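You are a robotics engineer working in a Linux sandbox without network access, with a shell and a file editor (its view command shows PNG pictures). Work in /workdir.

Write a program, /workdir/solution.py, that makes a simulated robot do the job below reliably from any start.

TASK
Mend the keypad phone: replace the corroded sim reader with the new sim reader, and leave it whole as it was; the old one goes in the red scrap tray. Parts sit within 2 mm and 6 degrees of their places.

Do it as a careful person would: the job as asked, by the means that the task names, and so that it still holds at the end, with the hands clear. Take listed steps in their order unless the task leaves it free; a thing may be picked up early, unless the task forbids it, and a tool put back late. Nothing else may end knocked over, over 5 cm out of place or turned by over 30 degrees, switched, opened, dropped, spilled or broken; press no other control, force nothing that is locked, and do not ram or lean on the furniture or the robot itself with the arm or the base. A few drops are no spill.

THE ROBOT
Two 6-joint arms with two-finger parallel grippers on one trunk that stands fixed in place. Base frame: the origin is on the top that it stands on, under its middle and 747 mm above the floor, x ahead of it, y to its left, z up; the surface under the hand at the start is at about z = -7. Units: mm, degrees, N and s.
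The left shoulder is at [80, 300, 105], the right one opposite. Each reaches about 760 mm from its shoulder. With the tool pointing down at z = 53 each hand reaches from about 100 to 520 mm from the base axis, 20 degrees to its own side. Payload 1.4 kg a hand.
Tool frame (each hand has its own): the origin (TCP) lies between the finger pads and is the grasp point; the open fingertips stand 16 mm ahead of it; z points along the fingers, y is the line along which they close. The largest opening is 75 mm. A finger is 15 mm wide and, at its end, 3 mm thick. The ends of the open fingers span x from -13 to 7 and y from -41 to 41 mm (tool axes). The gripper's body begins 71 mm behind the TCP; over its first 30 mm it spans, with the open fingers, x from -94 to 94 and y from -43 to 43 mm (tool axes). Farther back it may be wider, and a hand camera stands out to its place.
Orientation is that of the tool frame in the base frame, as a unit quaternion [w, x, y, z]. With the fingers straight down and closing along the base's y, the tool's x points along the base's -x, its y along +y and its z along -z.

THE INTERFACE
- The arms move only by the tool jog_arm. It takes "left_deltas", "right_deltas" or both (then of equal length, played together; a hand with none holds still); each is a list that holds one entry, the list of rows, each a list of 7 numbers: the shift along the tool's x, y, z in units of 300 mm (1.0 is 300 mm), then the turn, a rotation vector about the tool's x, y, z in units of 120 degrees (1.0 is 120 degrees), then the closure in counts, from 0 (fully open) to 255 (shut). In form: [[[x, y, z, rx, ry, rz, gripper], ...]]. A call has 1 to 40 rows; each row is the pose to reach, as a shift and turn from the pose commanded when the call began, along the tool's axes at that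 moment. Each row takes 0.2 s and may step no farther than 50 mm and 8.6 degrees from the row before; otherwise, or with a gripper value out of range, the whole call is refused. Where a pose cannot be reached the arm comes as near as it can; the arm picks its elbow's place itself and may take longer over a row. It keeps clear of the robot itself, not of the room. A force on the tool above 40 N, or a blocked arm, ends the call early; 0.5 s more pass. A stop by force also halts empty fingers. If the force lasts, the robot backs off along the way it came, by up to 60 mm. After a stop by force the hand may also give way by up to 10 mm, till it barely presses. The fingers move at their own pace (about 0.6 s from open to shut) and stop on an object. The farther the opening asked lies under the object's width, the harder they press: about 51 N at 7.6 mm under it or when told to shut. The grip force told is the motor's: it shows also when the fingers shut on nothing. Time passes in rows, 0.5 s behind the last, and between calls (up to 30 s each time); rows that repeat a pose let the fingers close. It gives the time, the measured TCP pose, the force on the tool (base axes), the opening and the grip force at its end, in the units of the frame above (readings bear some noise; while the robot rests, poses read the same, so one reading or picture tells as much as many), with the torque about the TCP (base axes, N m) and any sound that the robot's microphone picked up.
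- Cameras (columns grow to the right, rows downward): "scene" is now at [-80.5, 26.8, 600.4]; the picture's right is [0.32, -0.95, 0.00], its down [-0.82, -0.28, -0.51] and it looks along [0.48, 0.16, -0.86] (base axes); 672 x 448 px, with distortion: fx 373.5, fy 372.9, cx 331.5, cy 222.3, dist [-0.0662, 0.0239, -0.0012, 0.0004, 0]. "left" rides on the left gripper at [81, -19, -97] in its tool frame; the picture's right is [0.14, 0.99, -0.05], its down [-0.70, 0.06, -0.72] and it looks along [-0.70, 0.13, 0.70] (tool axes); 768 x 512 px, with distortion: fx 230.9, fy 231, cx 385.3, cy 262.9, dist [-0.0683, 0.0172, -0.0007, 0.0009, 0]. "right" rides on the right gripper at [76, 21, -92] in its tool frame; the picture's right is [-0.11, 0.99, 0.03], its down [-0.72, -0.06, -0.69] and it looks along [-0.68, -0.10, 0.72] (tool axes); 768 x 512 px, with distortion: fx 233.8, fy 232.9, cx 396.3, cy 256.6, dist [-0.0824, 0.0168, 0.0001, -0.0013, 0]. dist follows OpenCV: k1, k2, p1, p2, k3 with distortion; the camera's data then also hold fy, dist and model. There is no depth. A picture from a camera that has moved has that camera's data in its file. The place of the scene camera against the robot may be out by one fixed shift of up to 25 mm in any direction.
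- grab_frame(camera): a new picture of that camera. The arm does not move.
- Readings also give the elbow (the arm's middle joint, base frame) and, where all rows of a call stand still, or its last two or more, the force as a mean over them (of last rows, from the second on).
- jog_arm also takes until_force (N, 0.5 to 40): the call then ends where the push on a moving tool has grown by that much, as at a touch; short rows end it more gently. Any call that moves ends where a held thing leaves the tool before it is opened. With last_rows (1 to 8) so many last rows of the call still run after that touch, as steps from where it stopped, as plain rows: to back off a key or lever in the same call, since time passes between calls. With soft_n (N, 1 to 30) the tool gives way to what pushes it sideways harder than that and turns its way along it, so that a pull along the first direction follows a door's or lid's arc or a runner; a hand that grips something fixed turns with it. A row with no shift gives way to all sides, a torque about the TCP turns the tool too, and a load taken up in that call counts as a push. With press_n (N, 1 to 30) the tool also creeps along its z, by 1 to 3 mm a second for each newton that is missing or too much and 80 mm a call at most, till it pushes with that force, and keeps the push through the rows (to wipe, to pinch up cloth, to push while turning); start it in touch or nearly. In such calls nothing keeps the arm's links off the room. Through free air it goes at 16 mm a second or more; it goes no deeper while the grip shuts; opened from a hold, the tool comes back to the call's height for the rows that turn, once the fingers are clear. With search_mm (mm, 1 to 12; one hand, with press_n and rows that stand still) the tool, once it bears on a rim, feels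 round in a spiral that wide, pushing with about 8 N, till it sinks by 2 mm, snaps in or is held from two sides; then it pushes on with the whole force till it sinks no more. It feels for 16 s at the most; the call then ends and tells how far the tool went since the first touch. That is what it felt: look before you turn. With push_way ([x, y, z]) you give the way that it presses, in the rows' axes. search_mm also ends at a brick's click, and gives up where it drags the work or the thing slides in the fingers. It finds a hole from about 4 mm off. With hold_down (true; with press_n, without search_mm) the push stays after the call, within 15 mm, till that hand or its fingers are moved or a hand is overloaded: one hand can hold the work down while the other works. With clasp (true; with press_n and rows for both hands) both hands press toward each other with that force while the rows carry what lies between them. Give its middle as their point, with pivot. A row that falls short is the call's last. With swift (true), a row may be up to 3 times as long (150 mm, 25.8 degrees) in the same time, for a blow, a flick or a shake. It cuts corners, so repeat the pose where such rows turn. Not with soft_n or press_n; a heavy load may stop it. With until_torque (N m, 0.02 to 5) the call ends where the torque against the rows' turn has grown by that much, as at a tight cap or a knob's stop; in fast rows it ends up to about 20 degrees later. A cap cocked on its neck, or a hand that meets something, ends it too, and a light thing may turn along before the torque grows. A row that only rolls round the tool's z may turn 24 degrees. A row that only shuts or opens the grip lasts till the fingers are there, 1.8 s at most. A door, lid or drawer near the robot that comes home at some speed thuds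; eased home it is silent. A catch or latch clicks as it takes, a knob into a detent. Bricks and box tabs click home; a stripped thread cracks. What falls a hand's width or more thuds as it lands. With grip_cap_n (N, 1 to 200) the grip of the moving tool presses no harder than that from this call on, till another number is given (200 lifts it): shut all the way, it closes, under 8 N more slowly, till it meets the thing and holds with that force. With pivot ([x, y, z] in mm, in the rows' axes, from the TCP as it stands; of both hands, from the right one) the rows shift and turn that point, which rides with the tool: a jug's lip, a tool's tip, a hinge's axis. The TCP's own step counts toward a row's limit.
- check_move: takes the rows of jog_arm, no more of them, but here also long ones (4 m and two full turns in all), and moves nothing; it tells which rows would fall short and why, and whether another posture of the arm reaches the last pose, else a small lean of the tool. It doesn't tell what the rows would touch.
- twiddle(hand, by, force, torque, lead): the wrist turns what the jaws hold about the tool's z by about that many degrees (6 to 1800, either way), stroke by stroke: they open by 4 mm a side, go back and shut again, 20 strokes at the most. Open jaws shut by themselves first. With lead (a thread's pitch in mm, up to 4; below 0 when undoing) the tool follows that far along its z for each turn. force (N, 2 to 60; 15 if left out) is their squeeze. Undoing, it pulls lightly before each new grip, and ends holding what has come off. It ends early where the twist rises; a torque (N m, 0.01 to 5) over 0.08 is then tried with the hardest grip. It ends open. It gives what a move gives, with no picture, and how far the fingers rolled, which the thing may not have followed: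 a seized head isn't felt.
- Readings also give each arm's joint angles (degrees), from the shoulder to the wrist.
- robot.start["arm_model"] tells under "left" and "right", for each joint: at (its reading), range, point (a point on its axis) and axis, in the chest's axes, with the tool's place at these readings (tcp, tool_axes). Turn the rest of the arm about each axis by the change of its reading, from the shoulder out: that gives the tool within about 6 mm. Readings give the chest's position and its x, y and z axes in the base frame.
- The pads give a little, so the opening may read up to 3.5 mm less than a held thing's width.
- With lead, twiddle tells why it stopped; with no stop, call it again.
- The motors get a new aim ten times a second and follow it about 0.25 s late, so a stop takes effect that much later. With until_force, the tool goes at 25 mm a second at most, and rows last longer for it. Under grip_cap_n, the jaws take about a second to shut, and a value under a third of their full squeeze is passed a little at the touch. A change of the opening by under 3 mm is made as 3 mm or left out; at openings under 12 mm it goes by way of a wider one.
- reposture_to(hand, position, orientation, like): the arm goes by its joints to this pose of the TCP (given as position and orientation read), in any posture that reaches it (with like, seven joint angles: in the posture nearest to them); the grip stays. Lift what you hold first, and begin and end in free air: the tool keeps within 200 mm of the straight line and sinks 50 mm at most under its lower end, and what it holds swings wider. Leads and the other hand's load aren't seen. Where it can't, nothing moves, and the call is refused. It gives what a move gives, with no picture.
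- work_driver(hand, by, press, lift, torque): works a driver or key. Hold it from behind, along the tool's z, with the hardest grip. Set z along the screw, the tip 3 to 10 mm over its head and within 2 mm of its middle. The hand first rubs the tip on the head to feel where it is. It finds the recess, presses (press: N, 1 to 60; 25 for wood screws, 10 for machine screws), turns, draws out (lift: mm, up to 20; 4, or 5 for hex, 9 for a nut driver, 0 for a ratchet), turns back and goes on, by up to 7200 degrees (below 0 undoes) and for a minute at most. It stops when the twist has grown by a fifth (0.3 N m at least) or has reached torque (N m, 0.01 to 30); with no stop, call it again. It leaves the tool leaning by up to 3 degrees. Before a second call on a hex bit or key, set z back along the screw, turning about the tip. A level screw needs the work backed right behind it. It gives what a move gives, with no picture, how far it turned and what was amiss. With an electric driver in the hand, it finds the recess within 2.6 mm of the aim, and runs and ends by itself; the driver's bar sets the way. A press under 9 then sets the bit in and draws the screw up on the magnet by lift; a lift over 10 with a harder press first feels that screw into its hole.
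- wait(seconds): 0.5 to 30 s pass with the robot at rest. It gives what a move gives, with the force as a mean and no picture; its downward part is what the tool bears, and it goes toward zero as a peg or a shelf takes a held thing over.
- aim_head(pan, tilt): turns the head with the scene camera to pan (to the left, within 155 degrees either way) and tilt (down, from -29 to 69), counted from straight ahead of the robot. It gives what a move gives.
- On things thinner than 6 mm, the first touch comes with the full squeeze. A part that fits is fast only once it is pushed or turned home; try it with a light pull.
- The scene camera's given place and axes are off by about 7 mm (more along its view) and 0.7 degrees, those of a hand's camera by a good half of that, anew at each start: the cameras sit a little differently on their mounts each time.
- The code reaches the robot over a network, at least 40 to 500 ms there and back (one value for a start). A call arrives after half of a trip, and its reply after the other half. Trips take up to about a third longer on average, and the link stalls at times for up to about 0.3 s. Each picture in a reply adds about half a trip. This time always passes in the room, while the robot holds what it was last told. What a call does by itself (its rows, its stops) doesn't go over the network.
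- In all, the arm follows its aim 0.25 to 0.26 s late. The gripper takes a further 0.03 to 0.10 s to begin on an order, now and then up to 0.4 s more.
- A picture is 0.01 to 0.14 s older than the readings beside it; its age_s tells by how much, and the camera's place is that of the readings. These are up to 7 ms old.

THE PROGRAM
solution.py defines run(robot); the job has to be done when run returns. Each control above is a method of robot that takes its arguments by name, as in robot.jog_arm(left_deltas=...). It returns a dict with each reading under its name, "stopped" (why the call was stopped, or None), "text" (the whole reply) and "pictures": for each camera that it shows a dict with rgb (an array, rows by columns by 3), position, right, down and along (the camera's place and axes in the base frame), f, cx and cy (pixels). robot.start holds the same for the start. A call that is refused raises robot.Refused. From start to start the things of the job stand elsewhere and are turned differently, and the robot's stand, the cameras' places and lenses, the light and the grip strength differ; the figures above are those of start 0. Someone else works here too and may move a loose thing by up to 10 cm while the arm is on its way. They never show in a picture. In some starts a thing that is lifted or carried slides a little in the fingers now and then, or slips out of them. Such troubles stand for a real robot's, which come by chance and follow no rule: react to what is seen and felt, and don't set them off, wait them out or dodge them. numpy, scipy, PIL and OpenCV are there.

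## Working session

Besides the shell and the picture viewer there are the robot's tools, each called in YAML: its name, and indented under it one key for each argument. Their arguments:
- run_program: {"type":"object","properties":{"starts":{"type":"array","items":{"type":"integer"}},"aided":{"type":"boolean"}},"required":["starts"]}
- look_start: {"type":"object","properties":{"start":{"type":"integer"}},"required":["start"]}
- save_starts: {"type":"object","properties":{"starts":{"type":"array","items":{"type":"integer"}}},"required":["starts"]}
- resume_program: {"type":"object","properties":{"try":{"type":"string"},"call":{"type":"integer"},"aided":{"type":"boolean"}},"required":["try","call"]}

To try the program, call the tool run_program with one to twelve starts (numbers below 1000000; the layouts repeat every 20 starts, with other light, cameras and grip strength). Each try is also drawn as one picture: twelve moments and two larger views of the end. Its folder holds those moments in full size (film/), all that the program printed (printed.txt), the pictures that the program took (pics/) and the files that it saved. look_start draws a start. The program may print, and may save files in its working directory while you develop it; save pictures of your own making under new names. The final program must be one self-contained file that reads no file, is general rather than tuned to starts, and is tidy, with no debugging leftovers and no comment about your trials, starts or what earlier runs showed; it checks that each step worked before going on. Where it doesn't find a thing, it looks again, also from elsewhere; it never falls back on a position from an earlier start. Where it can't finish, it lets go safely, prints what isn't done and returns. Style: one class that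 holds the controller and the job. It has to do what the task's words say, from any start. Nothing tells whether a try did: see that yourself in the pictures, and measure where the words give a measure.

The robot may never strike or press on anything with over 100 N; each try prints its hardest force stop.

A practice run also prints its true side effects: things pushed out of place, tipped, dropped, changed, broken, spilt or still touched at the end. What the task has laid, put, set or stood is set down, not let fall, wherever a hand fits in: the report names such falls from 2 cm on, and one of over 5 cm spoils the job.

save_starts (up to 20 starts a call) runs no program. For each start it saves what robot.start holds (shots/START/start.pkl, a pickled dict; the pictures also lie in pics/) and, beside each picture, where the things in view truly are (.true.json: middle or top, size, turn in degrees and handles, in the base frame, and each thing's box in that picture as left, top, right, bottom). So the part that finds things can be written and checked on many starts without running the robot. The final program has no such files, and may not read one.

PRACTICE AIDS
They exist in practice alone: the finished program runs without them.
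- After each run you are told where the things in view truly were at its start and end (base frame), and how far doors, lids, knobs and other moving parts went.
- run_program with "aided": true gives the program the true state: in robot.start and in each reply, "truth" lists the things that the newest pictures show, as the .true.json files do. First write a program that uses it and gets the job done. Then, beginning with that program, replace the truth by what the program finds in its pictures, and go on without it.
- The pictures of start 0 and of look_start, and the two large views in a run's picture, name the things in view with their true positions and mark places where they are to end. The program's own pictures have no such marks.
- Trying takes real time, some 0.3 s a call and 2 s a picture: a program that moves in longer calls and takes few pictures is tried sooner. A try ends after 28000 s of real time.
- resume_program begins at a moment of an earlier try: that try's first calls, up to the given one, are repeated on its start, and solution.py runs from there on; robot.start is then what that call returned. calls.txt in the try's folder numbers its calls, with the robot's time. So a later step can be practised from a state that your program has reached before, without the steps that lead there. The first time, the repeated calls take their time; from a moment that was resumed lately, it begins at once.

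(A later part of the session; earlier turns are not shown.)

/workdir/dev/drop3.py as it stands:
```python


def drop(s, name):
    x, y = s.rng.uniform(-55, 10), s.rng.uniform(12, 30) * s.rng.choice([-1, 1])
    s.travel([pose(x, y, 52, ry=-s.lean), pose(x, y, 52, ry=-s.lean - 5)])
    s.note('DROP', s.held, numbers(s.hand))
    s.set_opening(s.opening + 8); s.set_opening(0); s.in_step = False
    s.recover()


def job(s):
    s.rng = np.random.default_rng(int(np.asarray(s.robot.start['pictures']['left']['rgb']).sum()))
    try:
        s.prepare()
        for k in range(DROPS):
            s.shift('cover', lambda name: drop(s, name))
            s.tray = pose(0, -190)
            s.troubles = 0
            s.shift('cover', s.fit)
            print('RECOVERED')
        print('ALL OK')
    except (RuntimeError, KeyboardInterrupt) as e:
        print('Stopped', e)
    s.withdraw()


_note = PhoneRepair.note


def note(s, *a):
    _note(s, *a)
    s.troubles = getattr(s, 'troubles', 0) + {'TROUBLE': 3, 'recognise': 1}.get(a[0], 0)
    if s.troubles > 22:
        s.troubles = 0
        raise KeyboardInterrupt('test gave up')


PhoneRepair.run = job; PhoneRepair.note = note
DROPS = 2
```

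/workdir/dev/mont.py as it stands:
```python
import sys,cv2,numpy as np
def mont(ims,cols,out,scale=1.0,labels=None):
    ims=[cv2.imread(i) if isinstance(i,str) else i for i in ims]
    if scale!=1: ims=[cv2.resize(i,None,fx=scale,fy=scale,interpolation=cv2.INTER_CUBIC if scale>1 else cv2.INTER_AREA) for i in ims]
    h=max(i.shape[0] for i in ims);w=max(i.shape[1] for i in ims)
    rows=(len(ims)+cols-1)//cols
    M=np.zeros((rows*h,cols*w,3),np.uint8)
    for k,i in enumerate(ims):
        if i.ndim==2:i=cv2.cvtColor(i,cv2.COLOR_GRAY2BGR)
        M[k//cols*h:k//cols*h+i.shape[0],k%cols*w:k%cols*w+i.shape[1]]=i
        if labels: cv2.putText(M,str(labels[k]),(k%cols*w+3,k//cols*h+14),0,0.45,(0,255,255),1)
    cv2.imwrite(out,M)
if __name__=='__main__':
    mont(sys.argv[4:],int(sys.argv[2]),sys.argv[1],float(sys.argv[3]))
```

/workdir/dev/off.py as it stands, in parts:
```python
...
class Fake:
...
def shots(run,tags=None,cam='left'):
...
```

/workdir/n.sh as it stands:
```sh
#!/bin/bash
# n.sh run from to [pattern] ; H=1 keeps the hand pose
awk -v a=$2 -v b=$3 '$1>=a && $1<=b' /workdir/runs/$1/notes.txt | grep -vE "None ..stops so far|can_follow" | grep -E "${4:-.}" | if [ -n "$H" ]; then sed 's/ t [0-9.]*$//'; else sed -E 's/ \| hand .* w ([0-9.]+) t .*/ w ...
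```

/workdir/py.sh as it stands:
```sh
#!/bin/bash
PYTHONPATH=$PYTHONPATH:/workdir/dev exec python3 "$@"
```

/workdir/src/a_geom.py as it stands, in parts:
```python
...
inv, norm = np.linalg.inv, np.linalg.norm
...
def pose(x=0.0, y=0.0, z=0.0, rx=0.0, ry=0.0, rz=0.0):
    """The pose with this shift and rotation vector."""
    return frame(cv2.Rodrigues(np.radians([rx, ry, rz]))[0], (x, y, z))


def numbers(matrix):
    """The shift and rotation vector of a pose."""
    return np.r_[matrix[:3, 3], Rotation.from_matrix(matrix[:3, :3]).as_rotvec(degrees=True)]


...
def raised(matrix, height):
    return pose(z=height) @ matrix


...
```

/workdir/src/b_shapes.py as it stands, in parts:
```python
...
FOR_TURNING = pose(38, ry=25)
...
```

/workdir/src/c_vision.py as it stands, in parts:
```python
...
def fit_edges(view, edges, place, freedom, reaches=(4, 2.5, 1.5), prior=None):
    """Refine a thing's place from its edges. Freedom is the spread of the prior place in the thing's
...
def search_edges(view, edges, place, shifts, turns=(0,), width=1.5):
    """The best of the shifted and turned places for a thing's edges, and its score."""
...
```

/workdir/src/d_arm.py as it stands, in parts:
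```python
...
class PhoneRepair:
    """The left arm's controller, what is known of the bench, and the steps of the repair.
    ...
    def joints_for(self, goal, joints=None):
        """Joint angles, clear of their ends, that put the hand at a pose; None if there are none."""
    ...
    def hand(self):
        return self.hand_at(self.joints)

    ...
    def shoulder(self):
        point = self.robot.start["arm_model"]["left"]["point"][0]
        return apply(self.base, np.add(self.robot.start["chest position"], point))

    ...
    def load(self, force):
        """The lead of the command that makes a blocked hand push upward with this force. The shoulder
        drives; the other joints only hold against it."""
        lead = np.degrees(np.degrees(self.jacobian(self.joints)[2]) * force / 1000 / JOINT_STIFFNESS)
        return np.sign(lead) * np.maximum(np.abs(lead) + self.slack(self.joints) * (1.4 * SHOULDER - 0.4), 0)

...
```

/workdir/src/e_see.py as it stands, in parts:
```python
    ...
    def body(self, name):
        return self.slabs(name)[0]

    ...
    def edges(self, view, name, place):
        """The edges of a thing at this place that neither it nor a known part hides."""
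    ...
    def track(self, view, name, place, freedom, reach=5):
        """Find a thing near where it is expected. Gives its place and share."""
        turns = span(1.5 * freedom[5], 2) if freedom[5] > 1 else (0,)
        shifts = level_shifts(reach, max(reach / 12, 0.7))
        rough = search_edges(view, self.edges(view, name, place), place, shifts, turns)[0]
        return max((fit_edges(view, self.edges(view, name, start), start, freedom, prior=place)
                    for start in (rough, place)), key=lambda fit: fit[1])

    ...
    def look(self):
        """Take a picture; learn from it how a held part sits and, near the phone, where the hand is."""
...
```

View /workdir/v/a.png

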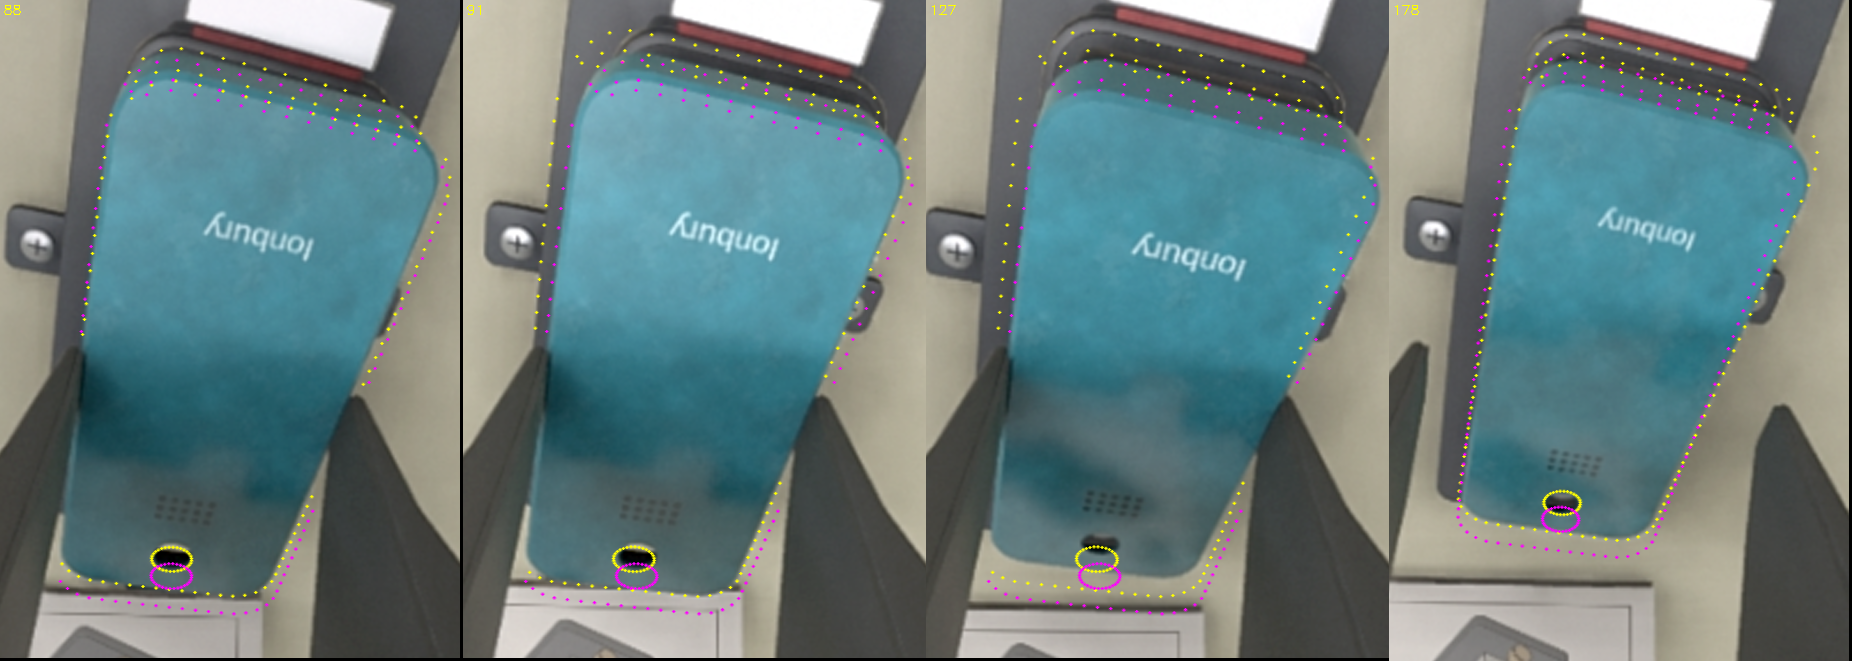

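```bash
cd /workdir && ./n.sh 022_start267 172 330 "held|see|hold" | cut -c1-130|head -14; cat > dev/slides.py <<'E'
import glob,re,numpy as np
for f in sorted(glob.glob('/workdir/runs/0*/notes.txt')):
    if int(f.split('/')[3][:3])<11:continue
    name=None;prev=None
    for l in open(f):
        w=l.split()
        if len(w)<3:continue
        if w[1]=='grip':name=w[2];prev=None;done=False
        if w[1]=='held' and 'free' in l:
            a=[np.array(x.split(),float) for x in re.findall(r'\[([-\d. ]+)\]',l)[:3]]
            if prev is not None and not done and name!='old' and (abs(a[1][2]-prev[2])>2.2 or abs(a[1][0]-prev[0])>2.5 or float(w[2])<.55):
                print(f.split('/')[3],w[0],name,w[2],prev,a[1],a[2][:3]);done=True
            prev=a[1]
E
./py.sh dev/slides.py | cut -c1-170 | head -40
```

```text
172 held 0.36 [-2.30 -1.78 6.67 -0.35 1.62 0.57] free [-7.45 -0.48 8.80 -1.54 3.36 -1.31] w48.00
178 see cover 0.73 1.18 0.99 [0.14 0.66 44.74 -0.67 3.19 -1.36] [-0.16 1.37 0.03 -0.66 3.19 -1.26] w63.00
183 see cover 0.73 1.17 0.99 [0.10 0.78 44.84 -0.65 3.20 -1.30] [-0.04 0.12 0.10 0.02 0.02 0.06] w63.00
198 hold [0.32 0.27 6.65 -0.02 0.08 0.13] w48.20
198 held 0.56 [-0.55 -0.42 7.68 -0.13 3.68 0.55] free [-0.74 -0.45 8.10 -0.39 3.94 0.54] w48.20
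200 held 0.61 [-0.72 -0.41 8.00 -0.26 3.87 0.49] free [-0.82 -0.44 8.23 -0.53 4.01 0.51] w48.20
203 held 0.57 [-0.48 -0.40 7.59 -0.21 3.56 0.52] free [-0.64 -0.43 7.90 -0.53 3.77 0.53] w48.20
208 held 0.60 [-0.62 -0.41 7.88 -0.25 3.73 0.49] free [0.61 -0.28 7.44 -1.02 4.31 0.48] w48.20
210 held 0.60 [-0.55 -0.38 7.73 -0.46 3.60 0.46] free [-0.71 -0.37 8.03 -1.39 3.77 0.40] w48.20
212 held 0.60 [-0.60 -0.39 7.86 -0.28 3.72 0.46] free [0.61 -0.26 7.40 -1.04 4.28 0.45] w48.20
214 held 0.64 [-0.53 -0.37 7.72 -0.61 3.61 0.41] free [-0.69 -0.37 8.01 -1.42 3.75 0.39] w48.20
222 held 0.34 [-0.53 -0.37 7.72 -0.61 3.61 0.41] free [-6.92 -0.72 9.57 -1.12 3.65 -0.32] w48.20
224 held 0.34 [-0.53 -0.37 7.72 -0.61 3.61 0.41] free [-6.62 -1.03 9.73 -1.38 4.54 -1.28] w48.20
226 held 0.35 [-0.53 -0.37 7.72 -0.61 3.61 0.41] free [-6.59 -1.13 9.75 -1.27 4.58 -1.47] w48.20
011_start1 169 new 0.67 [-0.67 -0.24  2.62 -0.39 -1.59 -0.62] [-2.51 -0.91  5.69 -0.5  -2.84 -1.1 ] [-73.3  159.68  45.9 ]
012_start17 210 battery 0.75 [ 0.57  0.13  1.69  0.48 -1.33  1.  ] [-1.97 -0.14  3.44 -0.23 -4.31  0.5 ] [-11.65  -0.36  38.44]
013_start101 144 new 0.73 [-0.96 -0.18  2.7  -0.19 -5.47 -0.97] [ 1.11  0.25  0.38  0.45 -0.48 -0.11] [-75.73 159.17  46.12]
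013_start101 223 battery 0.67 [-0.9  -0.12  3.2  -0.63 -4.    0.04] [ 2.94  0.37  0.39 -0.76 -2.67  0.11] [-11.29  -0.2   37.48]
013_start106 147 new 0.93 [-2.81 -0.59  4.81 -0.17 -4.19 -1.3 ] [-0.12  0.14  1.07  1.25 -0.79 -0.62] [-9.08  2.57 35.85]
013_start137 47 cover 0.66 [ 1.07 -0.29  6.78  0.24 -0.34 -0.06] [ 0.57 -0.28  3.65 -0.12  0.26 -0.22] [ 3.34 -7.34 52.34]
014_start200 536 battery 0.78 [ 1.3  -0.01  0.37 -0.55 -3.21 -0.48] [-1.53 -0.03  2.88  0.02 -3.55 -0.  ] [-11.05   0.62  31.47]
014_start210 53 cover 0.68 [-3.38 -0.13  6.77  0.35 -0.44 -0.32] [-2.65 -0.03  2.39 -0.18 -3.24  0.04] [-204.27  -20.46   15.25]
014_start216 150 new 0.63 [ -3.73  -0.46   5.91   0.03 -19.93  -1.33] [-0.37 -0.13  2.78 -0.68 -5.43 -0.69] [-108.82  181.93   44.27]
015_start212 50 cover 0.86 [ 0.75 -0.11  6.97  0.87  0.12  0.04] [ 0.78 -0.01  2.98  0.08 -0.43 -0.18] [-129.52   89.52   13.85]
016_start221 182 new 0.95 [ 0.88 -0.04  1.71  0.68  0.3  -0.86] [-0.71 -0.62  4.06 -0.13  0.74 -0.54] [-14.4    0.55  27.44]
016_start226 220 new 0.46 [-0.44 -0.43  3.86  0.08 -0.37 -0.51] [ 1.27  0.24  1.84  0.03 -2.06 -1.46] [ -4.22 190.46  45.61]
016_start229 42 cover 0.52 [ 0.11 -0.12  5.85  0.19 -1.09 -0.06] [ 0.92  0.01  1.42 -0.17 -0.67 -0.1 ] [  3.7  -23.11 113.22]
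016_start233 55 cover 0.84 [-0.3  -0.44  9.19  0.59  0.33  0.44] [ 0.53 -0.23  6.7   0.24 -1.19  0.76] [-148.05 -248.43   10.57]
017_start208 809 cover 0.87 [ 2.29  0.11  6.65 -0.32  1.31  0.16] [-0.31 -0.08  7.82 -0.65  0.25 -0.14] [-4.1  -3.26 48.86]
017_start226 215 new 0.42 [-2.87 -0.34  5.72 -0.17 -5.54 -0.97] [ 2.15  0.33 -0.16  0.42 -2.16  0.59] [ -5.03 187.66  44.98]
017_start226 328 new 0.59 [ 5.09  0.5  -1.24  0.2  -2.27  0.37] [ 1.61 -0.14  2.42  0.19 -1.57 -1.7 ] [-199.46  299.3    46.21]
017_start226 396 battery 0.81 [0.42 0.18 2.4  1.03 2.96 0.44] [-2.82 -0.2   4.6   0.46  0.88 -0.44] [-12.66  -0.62  40.78]
018_start268 348 cover 0.06 [ 0.69  2.18  1.    0.75  4.19 -2.47] [ 1.49  4.05 -3.55 -0.4   3.57 -1.2 ] [-28.62 -40.5   57.62]
018_start270 57 cover 0.47 [-1.32 -0.2   8.27  0.2  -0.47 -0.3 ] [-1.37 -0.13  1.34  0.02 -2.13 -0.05] [-207.19  -17.79   13.84]
018_start272 337 cover 0.22 [-8.52  0.32  4.75  4.68  1.2  -4.61] [-8.65  0.22  5.36  4.74  1.4  -4.63] [-31.84  27.96  78.37]
018_start279 255 cover 0.06 [ 3.58  2.39 -1.92  0.44  0.49  0.57] [-0.42 -0.93  1.71  0.34 -1.23 -1.21] [-30.11 -36.67  57.39]
018_start279 711 cover 0.10 [ 31.09  -2.87  -6.79   1.97   0.51 178.86] [ 28.97   3.    -6.76   4.12  -1.13 179.1 ] [-78.92 -43.59  67.19]
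019_start304 241 cover 0.70 [ 0.32 -0.25  7.19 -0.01  0.35 -0.  ] [ 0.26 -0.05  3.56 -0.45 -0.47 -0.06] [1.14e+00 1.00e-02 5.15e+01]
019_start312 207 battery 0.74 [1.7  0.24 1.71 0.85 3.18 0.95] [-1.34  0.09  3.8   0.52 -0.61  0.95] [-264.97  -12.98   43.26]
019_start326 50 cover 0.62 [-0.9  -0.15  7.43  0.23 -0.44 -0.02] [-0.81 -0.04  1.74 -0.1  -2.12 -0.15] [-128.16 -101.78   13.93]
020_start226 220 new 0.47 [-2.71 -0.27  4.32  0.05 -8.13 -1.52] [ 0.42  0.22  0.68 -0.03 -0.88 -0.02] [ -3.73 187.22  44.28]
020_start226 337 new 0.54 [-1.25 -0.06  3.69  0.66 -1.54 -0.8 ] [ 3.62  0.55 -1.93  0.31 -2.45  0.8 ] [-199.84  296.93   44.73]
020_start226 457 cover 0.81 [-0.45 -0.09  7.66 -0.05 -0.04 -0.2 ] [-0.55 -0.11  3.69  0.03 -0.99 -0.27] [ 0.86 -1.23 47.37]
020_start245 429 new 0.87 [ 0.17 -0.22  4.57  0.06 -3.13 -0.16] [ 2.05  0.14  2.23 -0.16 -2.73  0.  ] [-12.2   -2.15  35.51]
020_start245 511 new 0.95 [-0.29 -0.2   3.15  0.22 -0.32  0.48] [ 1.57  0.15  0.72 -0.57 -2.22 -0.58] [-12.58  -2.99  46.42]
020_start255 214 new 0.96 [-1.97 -0.05  2.4  -0.14 -6.93 -0.58] [ 1.26  0.72 -2.15  0.09 -1.32 -1.28] [-12.96  -2.57  39.88]
021_start316 73 battery 0.80 [-0.48 -0.11  4.65  1.02  1.44  0.19] [-0.38 -0.13  1.46 -0.33 -1.88 -0.17] [ 11.17 139.07   8.43]
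021_start316 147 new 0.74 [ -4.66  -0.61   6.36  -0.38 -17.88  -2.22] [-1.58 -0.23  3.32 -0.69 -5.73 -1.43] [-106.63  183.46   45.36]
021_start428 473 cover 0.07 [-2.25  0.73 -6.31 -0.09  3.12  2.82] [-2.91  1.04 -9.13  0.01  6.58  2.65] [-22.48 -51.36  71.23]
022_start262 235 cover 0.59 [-3.742e+01  7.600e-01 -1.080e+01 -1.000e-02 -2.235e+01  1.700e-01] [-38.58   0.17  -8.47   0.69 -23.34  -0.34] [-79.77 103.49  96.72]
022_start267 88 cover 0.69 [ 1.21 -0.11  7.13 -0.28  0.14 -0.1 ] [ 1.08 -0.12  2.43 -0.16  0.14 -0.12] [-1.57 -0.19 49.34]
022_start267 222 cover 0.34 [-0.69 -0.37  8.01 -1.42  3.75  0.39] [-6.92 -0.72  9.57 -1.12  3.65 -0.32] [ 1.33 -0.52 38.11]
022_start267 299 cover 0.56 [-2.15 -0.37  8.66 -1.69  3.95  0.02] [-4.95 -0.54 10.27 -1.54  3.23 -0.33] [ 2.22 -0.28 43.18]
022_start267 422 cover 0.37 [-1.71 -0.39  9.48  0.23  4.66 -0.9 ] [ 6.55 -0.32  7.94  0.31 -0.14  0.01] [ 2.74 -0.12 36.77]
```

```bash
cd /workdir
cat > dev/t267b.py <<'E'
from off import *
for run,idx in (('022_start267',[88,127,178,198,222,299,422]),('018_start270',[57]),('019_start326',[50])):
  for j in shots(run,idx):
    v=j.look();P=j.hand@j.grip if j.held else j.places['cover'];ref=j.hand if j.held else np.eye(4)
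    res=[]
    for z in (0,-3.5,-7):
        for x in (-6,-3,0,3,6):
            s=P@pose(x,0,z);p,sh=fit_edges(v,j.edges(v,'cover',s),s,(3,.4,2,.4,1.5,.5) if j.held else (5,5,3,1.5,1.5,5))
            res.append((round(sh,2),x,z,numbers(inv(ref)@p)[[0,2,4]].round(1).tolist(),round(search_edges(v,j.edges(v,'cover',p),p,np.zeros((1,3)))[1],2)))
    print(run,j.i,sorted(res,reverse=True)[:4])
    print('    track',[(round(sh,2),numbers(inv(ref)@p)[[0,2,4]].round(1).tolist()) for p,sh in (j.track(v,'cover',P@pose(z=z),(3,.4,2,.4,1.5,.5),7) for z in (0,-3.5,-7))])
E
./py.sh dev/t267b.py
```

```text
022_start267 88 [(0.89, 0, 0, [1.1, 2.5, 0.1], 0.76), (0.7, 6, -7, [4.1, 1.1, 1.2], 0.73), (0.69, 6, -3.5, [4.0, 1.1, 1.2], 0.73), (0.68, 3, -3.5, [2.3, 1.9, 0.6], 0.72)]
    track [(0.89, [1.1, 2.5, 0.1]), (0.89, [1.1, 2.4, 0.1]), (0.7, [4.1, 1.1, 1.2])]
022_start267 127 [(0.95, 3, 0, [1.7, 3.3, 6.7], 0.79), (0.57, -3, -3.5, [-4.5, 5.9, 4.0], 0.5), (0.56, 0, -7, [-0.7, 1.8, 2.9], 0.59), (0.51, 3, -3.5, [1.8, 4.7, 3.9], 0.4)]
    track [(0.38, [1.3, 6.4, 0.4]), (0.41, [-7.3, 6.2, 2.3]), (0.59, [-2.1, 2.8, 2.8])]
022_start267 178 [(0.86, 6, -7, [4.9, 41.7, 4.8], 0.8), (0.73, 0, 0, [0.1, 44.7, 3.2], 0.71), (0.68, 3, -3.5, [1.6, 43.5, 3.3], 0.7), (0.64, 0, -3.5, [0.9, 42.5, 1.7], 0.67)]
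    track [(0.72, [0.2, 44.6, 3.1]), (0.71, [1.3, 44.4, 3.9]), (0.88, [4.6, 42.4, 5.3])]
022_start267 198 [(0.9, 6, -3.5, [4.7, 43.1, 5.6], 0.78), (0.84, 6, -7, [4.9, 42.6, 5.3], 0.79), (0.69, 3, 0, [3.4, 43.6, 5.1], 0.64), (0.68, 3, -3.5, [3.4, 43.6, 5.1], 0.64)]
    track [(0.57, [-0.5, 45.6, 3.9]), (0.91, [4.7, 43.1, 5.7]), (0.82, [4.8, 43.1, 5.6])]
022_start267 222 [(0.62, 6, -7, [4.8, 3.2, 6.0], 0.67), (0.59, 3, -7, [0.8, 4.6, 4.1], 0.6), (0.59, 0, -3.5, [-1.2, 7.0, 4.8], 0.54), (0.52, -3, 0, [-3.8, 9.3, 5.0], 0.44)]
    track [(0.37, [-6.8, 9.1, 3.4]), (0.59, [-1.2, 7.0, 4.8]), (0.59, [0.8, 4.7, 4.1])]
022_start267 299 [(0.86, 6, -7, [3.1, 5.9, 5.6], 0.81), (0.66, 3, -3.5, [2.0, 5.9, 4.6], 0.7), (0.64, 3, -7, [-0.3, 6.8, 3.5], 0.65), (0.6, 0, -3.5, [-2.2, 8.9, 4.2], 0.54)]
    track [(0.57, [-4.9, 10.1, 3.0]), (0.6, [-1.5, 7.4, 3.0]), (0.65, [3.9, 2.3, 2.1])]
022_start267 422 [(0.51, 3, -7, [0.2, 4.6, 4.2], 0.58), (0.43, 3, 0, [3.6, 11.4, 1.8], 0.45), (0.42, 0, -7, [-0.6, 4.1, 3.2], 0.48), (0.39, 6, 0, [5.0, 10.8, 2.3], 0.4)]
    track [(0.4, [5.0, 10.9, 2.3]), (0.38, [-0.4, 4.2, 2.3]), (0.47, [0.8, 3.3, 3.3])]
018_start270 57 [(0.91, 0, -7, [-1.4, 1.3, -2.1], 0.8), (0.91, -3, -3.5, [-1.4, 1.4, -2.1], 0.8), (0.9, -6, -3.5, [-1.4, 1.3, -2.1], 0.8), (0.89, -3, 0, [-1.4, 1.4, -2.1], 0.8)]
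    track [(0.92, [-1.4, 1.4, -2.1]), (0.9, [-1.4, 1.4, -2.1]), (0.91, [-1.4, 1.3, -2.1])]
019_start326 50 [(0.87, 0, -3.5, [-0.8, 1.7, -2.1], 0.85), (0.87, -3, 0, [-0.8, 1.8, -2.1], 0.85), (0.86, 0, -7, [-0.8, 1.7, -2.1], 0.86), (0.86, -3, -3.5, [-0.8, 1.8, -2.1], 0.86)]
    track [(0.86, [-0.8, 1.8, -2.1]), (0.87, [-0.8, 1.8, -2.1]), (0.86, [-0.8, 1.7, -2.1])]
```

```bash
cd /workdir && H=1 ./n.sh 022_start233 100 140 | sed -E 's/ F .* w / w/; s/left hand out of reach, approached as far as the arm can//' | cut -c1-170 | grep -v step_joints | head -12; cat > dev/t269.py <<'E'
from off import *
for run in ('022_start269','022_start233','022_start264'):
    log=pickle.load(open(f'/workdir/runs/{run}/log.pkl','rb'))
    j=PhoneRepair(Fake(log[0][1]));vars(j).update(pickle.loads(log[80][1]['state']))
    end=55;length=93
    P=[raised(FOR_TURNING,60),pose(end,0,length+12,ry=-65),pose(end-32,0,81,ry=-62),pose(end-56,0,68,ry=-40),pose(-38,0,6)]
    print(run,j.shoulder.round())
    for x in range(100,-260,-40):
      print('%5d'%x,*[''.join(next((str(k) for k,p in enumerate(P) if j.joints_for(pose(x,y,rz=turn)@p) is None),'.') for y in range(300,-150,-30)) for turn in (0,-30,30)],sep='   ')
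E
./py.sh dev/t269.py
```

```text
113 servo [-1.79 -0.64 -2.79 0.66 -0.22 0.36] | hand [-153.55 -18.65 8.52 0.69 -0.11 -19.04] w60.90
114 grip cover 50.26 7 | hand [-153.49 -18.65 8.51 0.69 -0.13 -19.04] w49.90
115 hold [1.42 1.29 9.79 -0.70 0.01 -0.36] | hand [-153.49 -18.65 8.51 0.69 -0.13 -19.04] w49.90
115 held 0.79 [2.40 -0.24 9.52 0.36 -3.65 0.18] free [2.44 -0.23 9.33 0.62 -3.81 0.17] | hand [-153.49 -18.65 8.51 0.69 -0.13 -19.04] w49.90
117 held 0.67 [2.46 -0.33 9.39 0.27 -3.87 0.18] free [2.63 -0.32 8.82 0.83 -4.34 0.18] | hand [-153.27 -15.43 46.73 1.24 -0.09 -19.32] w49.90
119 ! shift/fit/lower_into_seat/travel/glide None [": row 2 (row 2: the arm would meet the robot's body; short by 13.0 mm and 0.0 degrees)"]
119 TROUBLE cover the arm fell short of a pose | hand [-146.44 -6.00 50.04 2.66 -0.75 -19.59] w49.90
122 ! shift/fit/lower_into_seat/travel/glide None [": row 1 (row 1: the arm would meet the robot's body; short by 11.0 mm and 1.0 degrees)"]
122 TROUBLE cover the arm fell short of a pose | hand [-142.64 -0.63 57.55 3.02 -0.75 -19.89] w49.90
125 ! shift/fit/lower_into_seat/travel/glide None [": row 1 (row 1: the arm would meet the robot's body; short by 10.0 mm and 1.0 degrees)"]
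125 TROUBLE cover the arm fell short of a pose | hand [-141.38 0.36 57.56 3.28 -1.06 -19.97] w49.90
128 ! shift/fit/lower_into_seat/travel/glide None [": row 1 (row 1: the arm would meet the robot's body; short by 6.0 mm and 1.0 degrees)"]
022_start269 [-166.  392.   68.]
  100   000000000000000   000000000000000   000000000000000
   60   000000000000000   000000000000000   0......20000000
   20   000000000000000   000000000000000   ....22111110000
  -20   ....00000000000   000000000000000   222111111111100
  -60   .......00000000   2.0000000000000   111111111111110
 -100   11222....000000   2...00000000000   111111111111111
 -140   111111111110000   12...0000000000   111111111111111
 -180   111111111111000   1112...00000000   111111111111111
 -220   111111111111100   11112...0000000   011111111111111
022_start233 [-93. 141.  61.]
  100   000000000000000   ......000000000   000000.......22
   60   1122.22.....000   1122....0000000   0000.....221111
   20   11111112.......   111112212.00000   011122211111111
  -20   1111111111222..   111111112...000   111111111111111
  -60   111111111111111   1111111111....0   111111111111111
 -100   111111111111111   111111111112...   111111111111111
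 -140   111100001111111   1100001111112..   111110000011111
 -180   111000001111111   110000011111112   111110000011111
 -220   111000001111111   010000111111111   000010000100000
022_start264 [-342.  133.   61.]
  100   000000000000000   000000000000000   000000000000000
   60   000000000000000   000000000000000   000000000000000
   20   000000000000000   000000000000000   000000000000000
  -20   000000000000000   000000000000000   000000000000000
  -60   000000000000000   000000000000000   000000000000000
 -100   000000000000000   .00000000000000   000000000000..0
 -140   000000000000000   .....0000000000   0000000........
 -180   0.....2....0000   22......0000000   0000.......2211
 -220   .....11........   1111222.2.00000   00.222221111111
```

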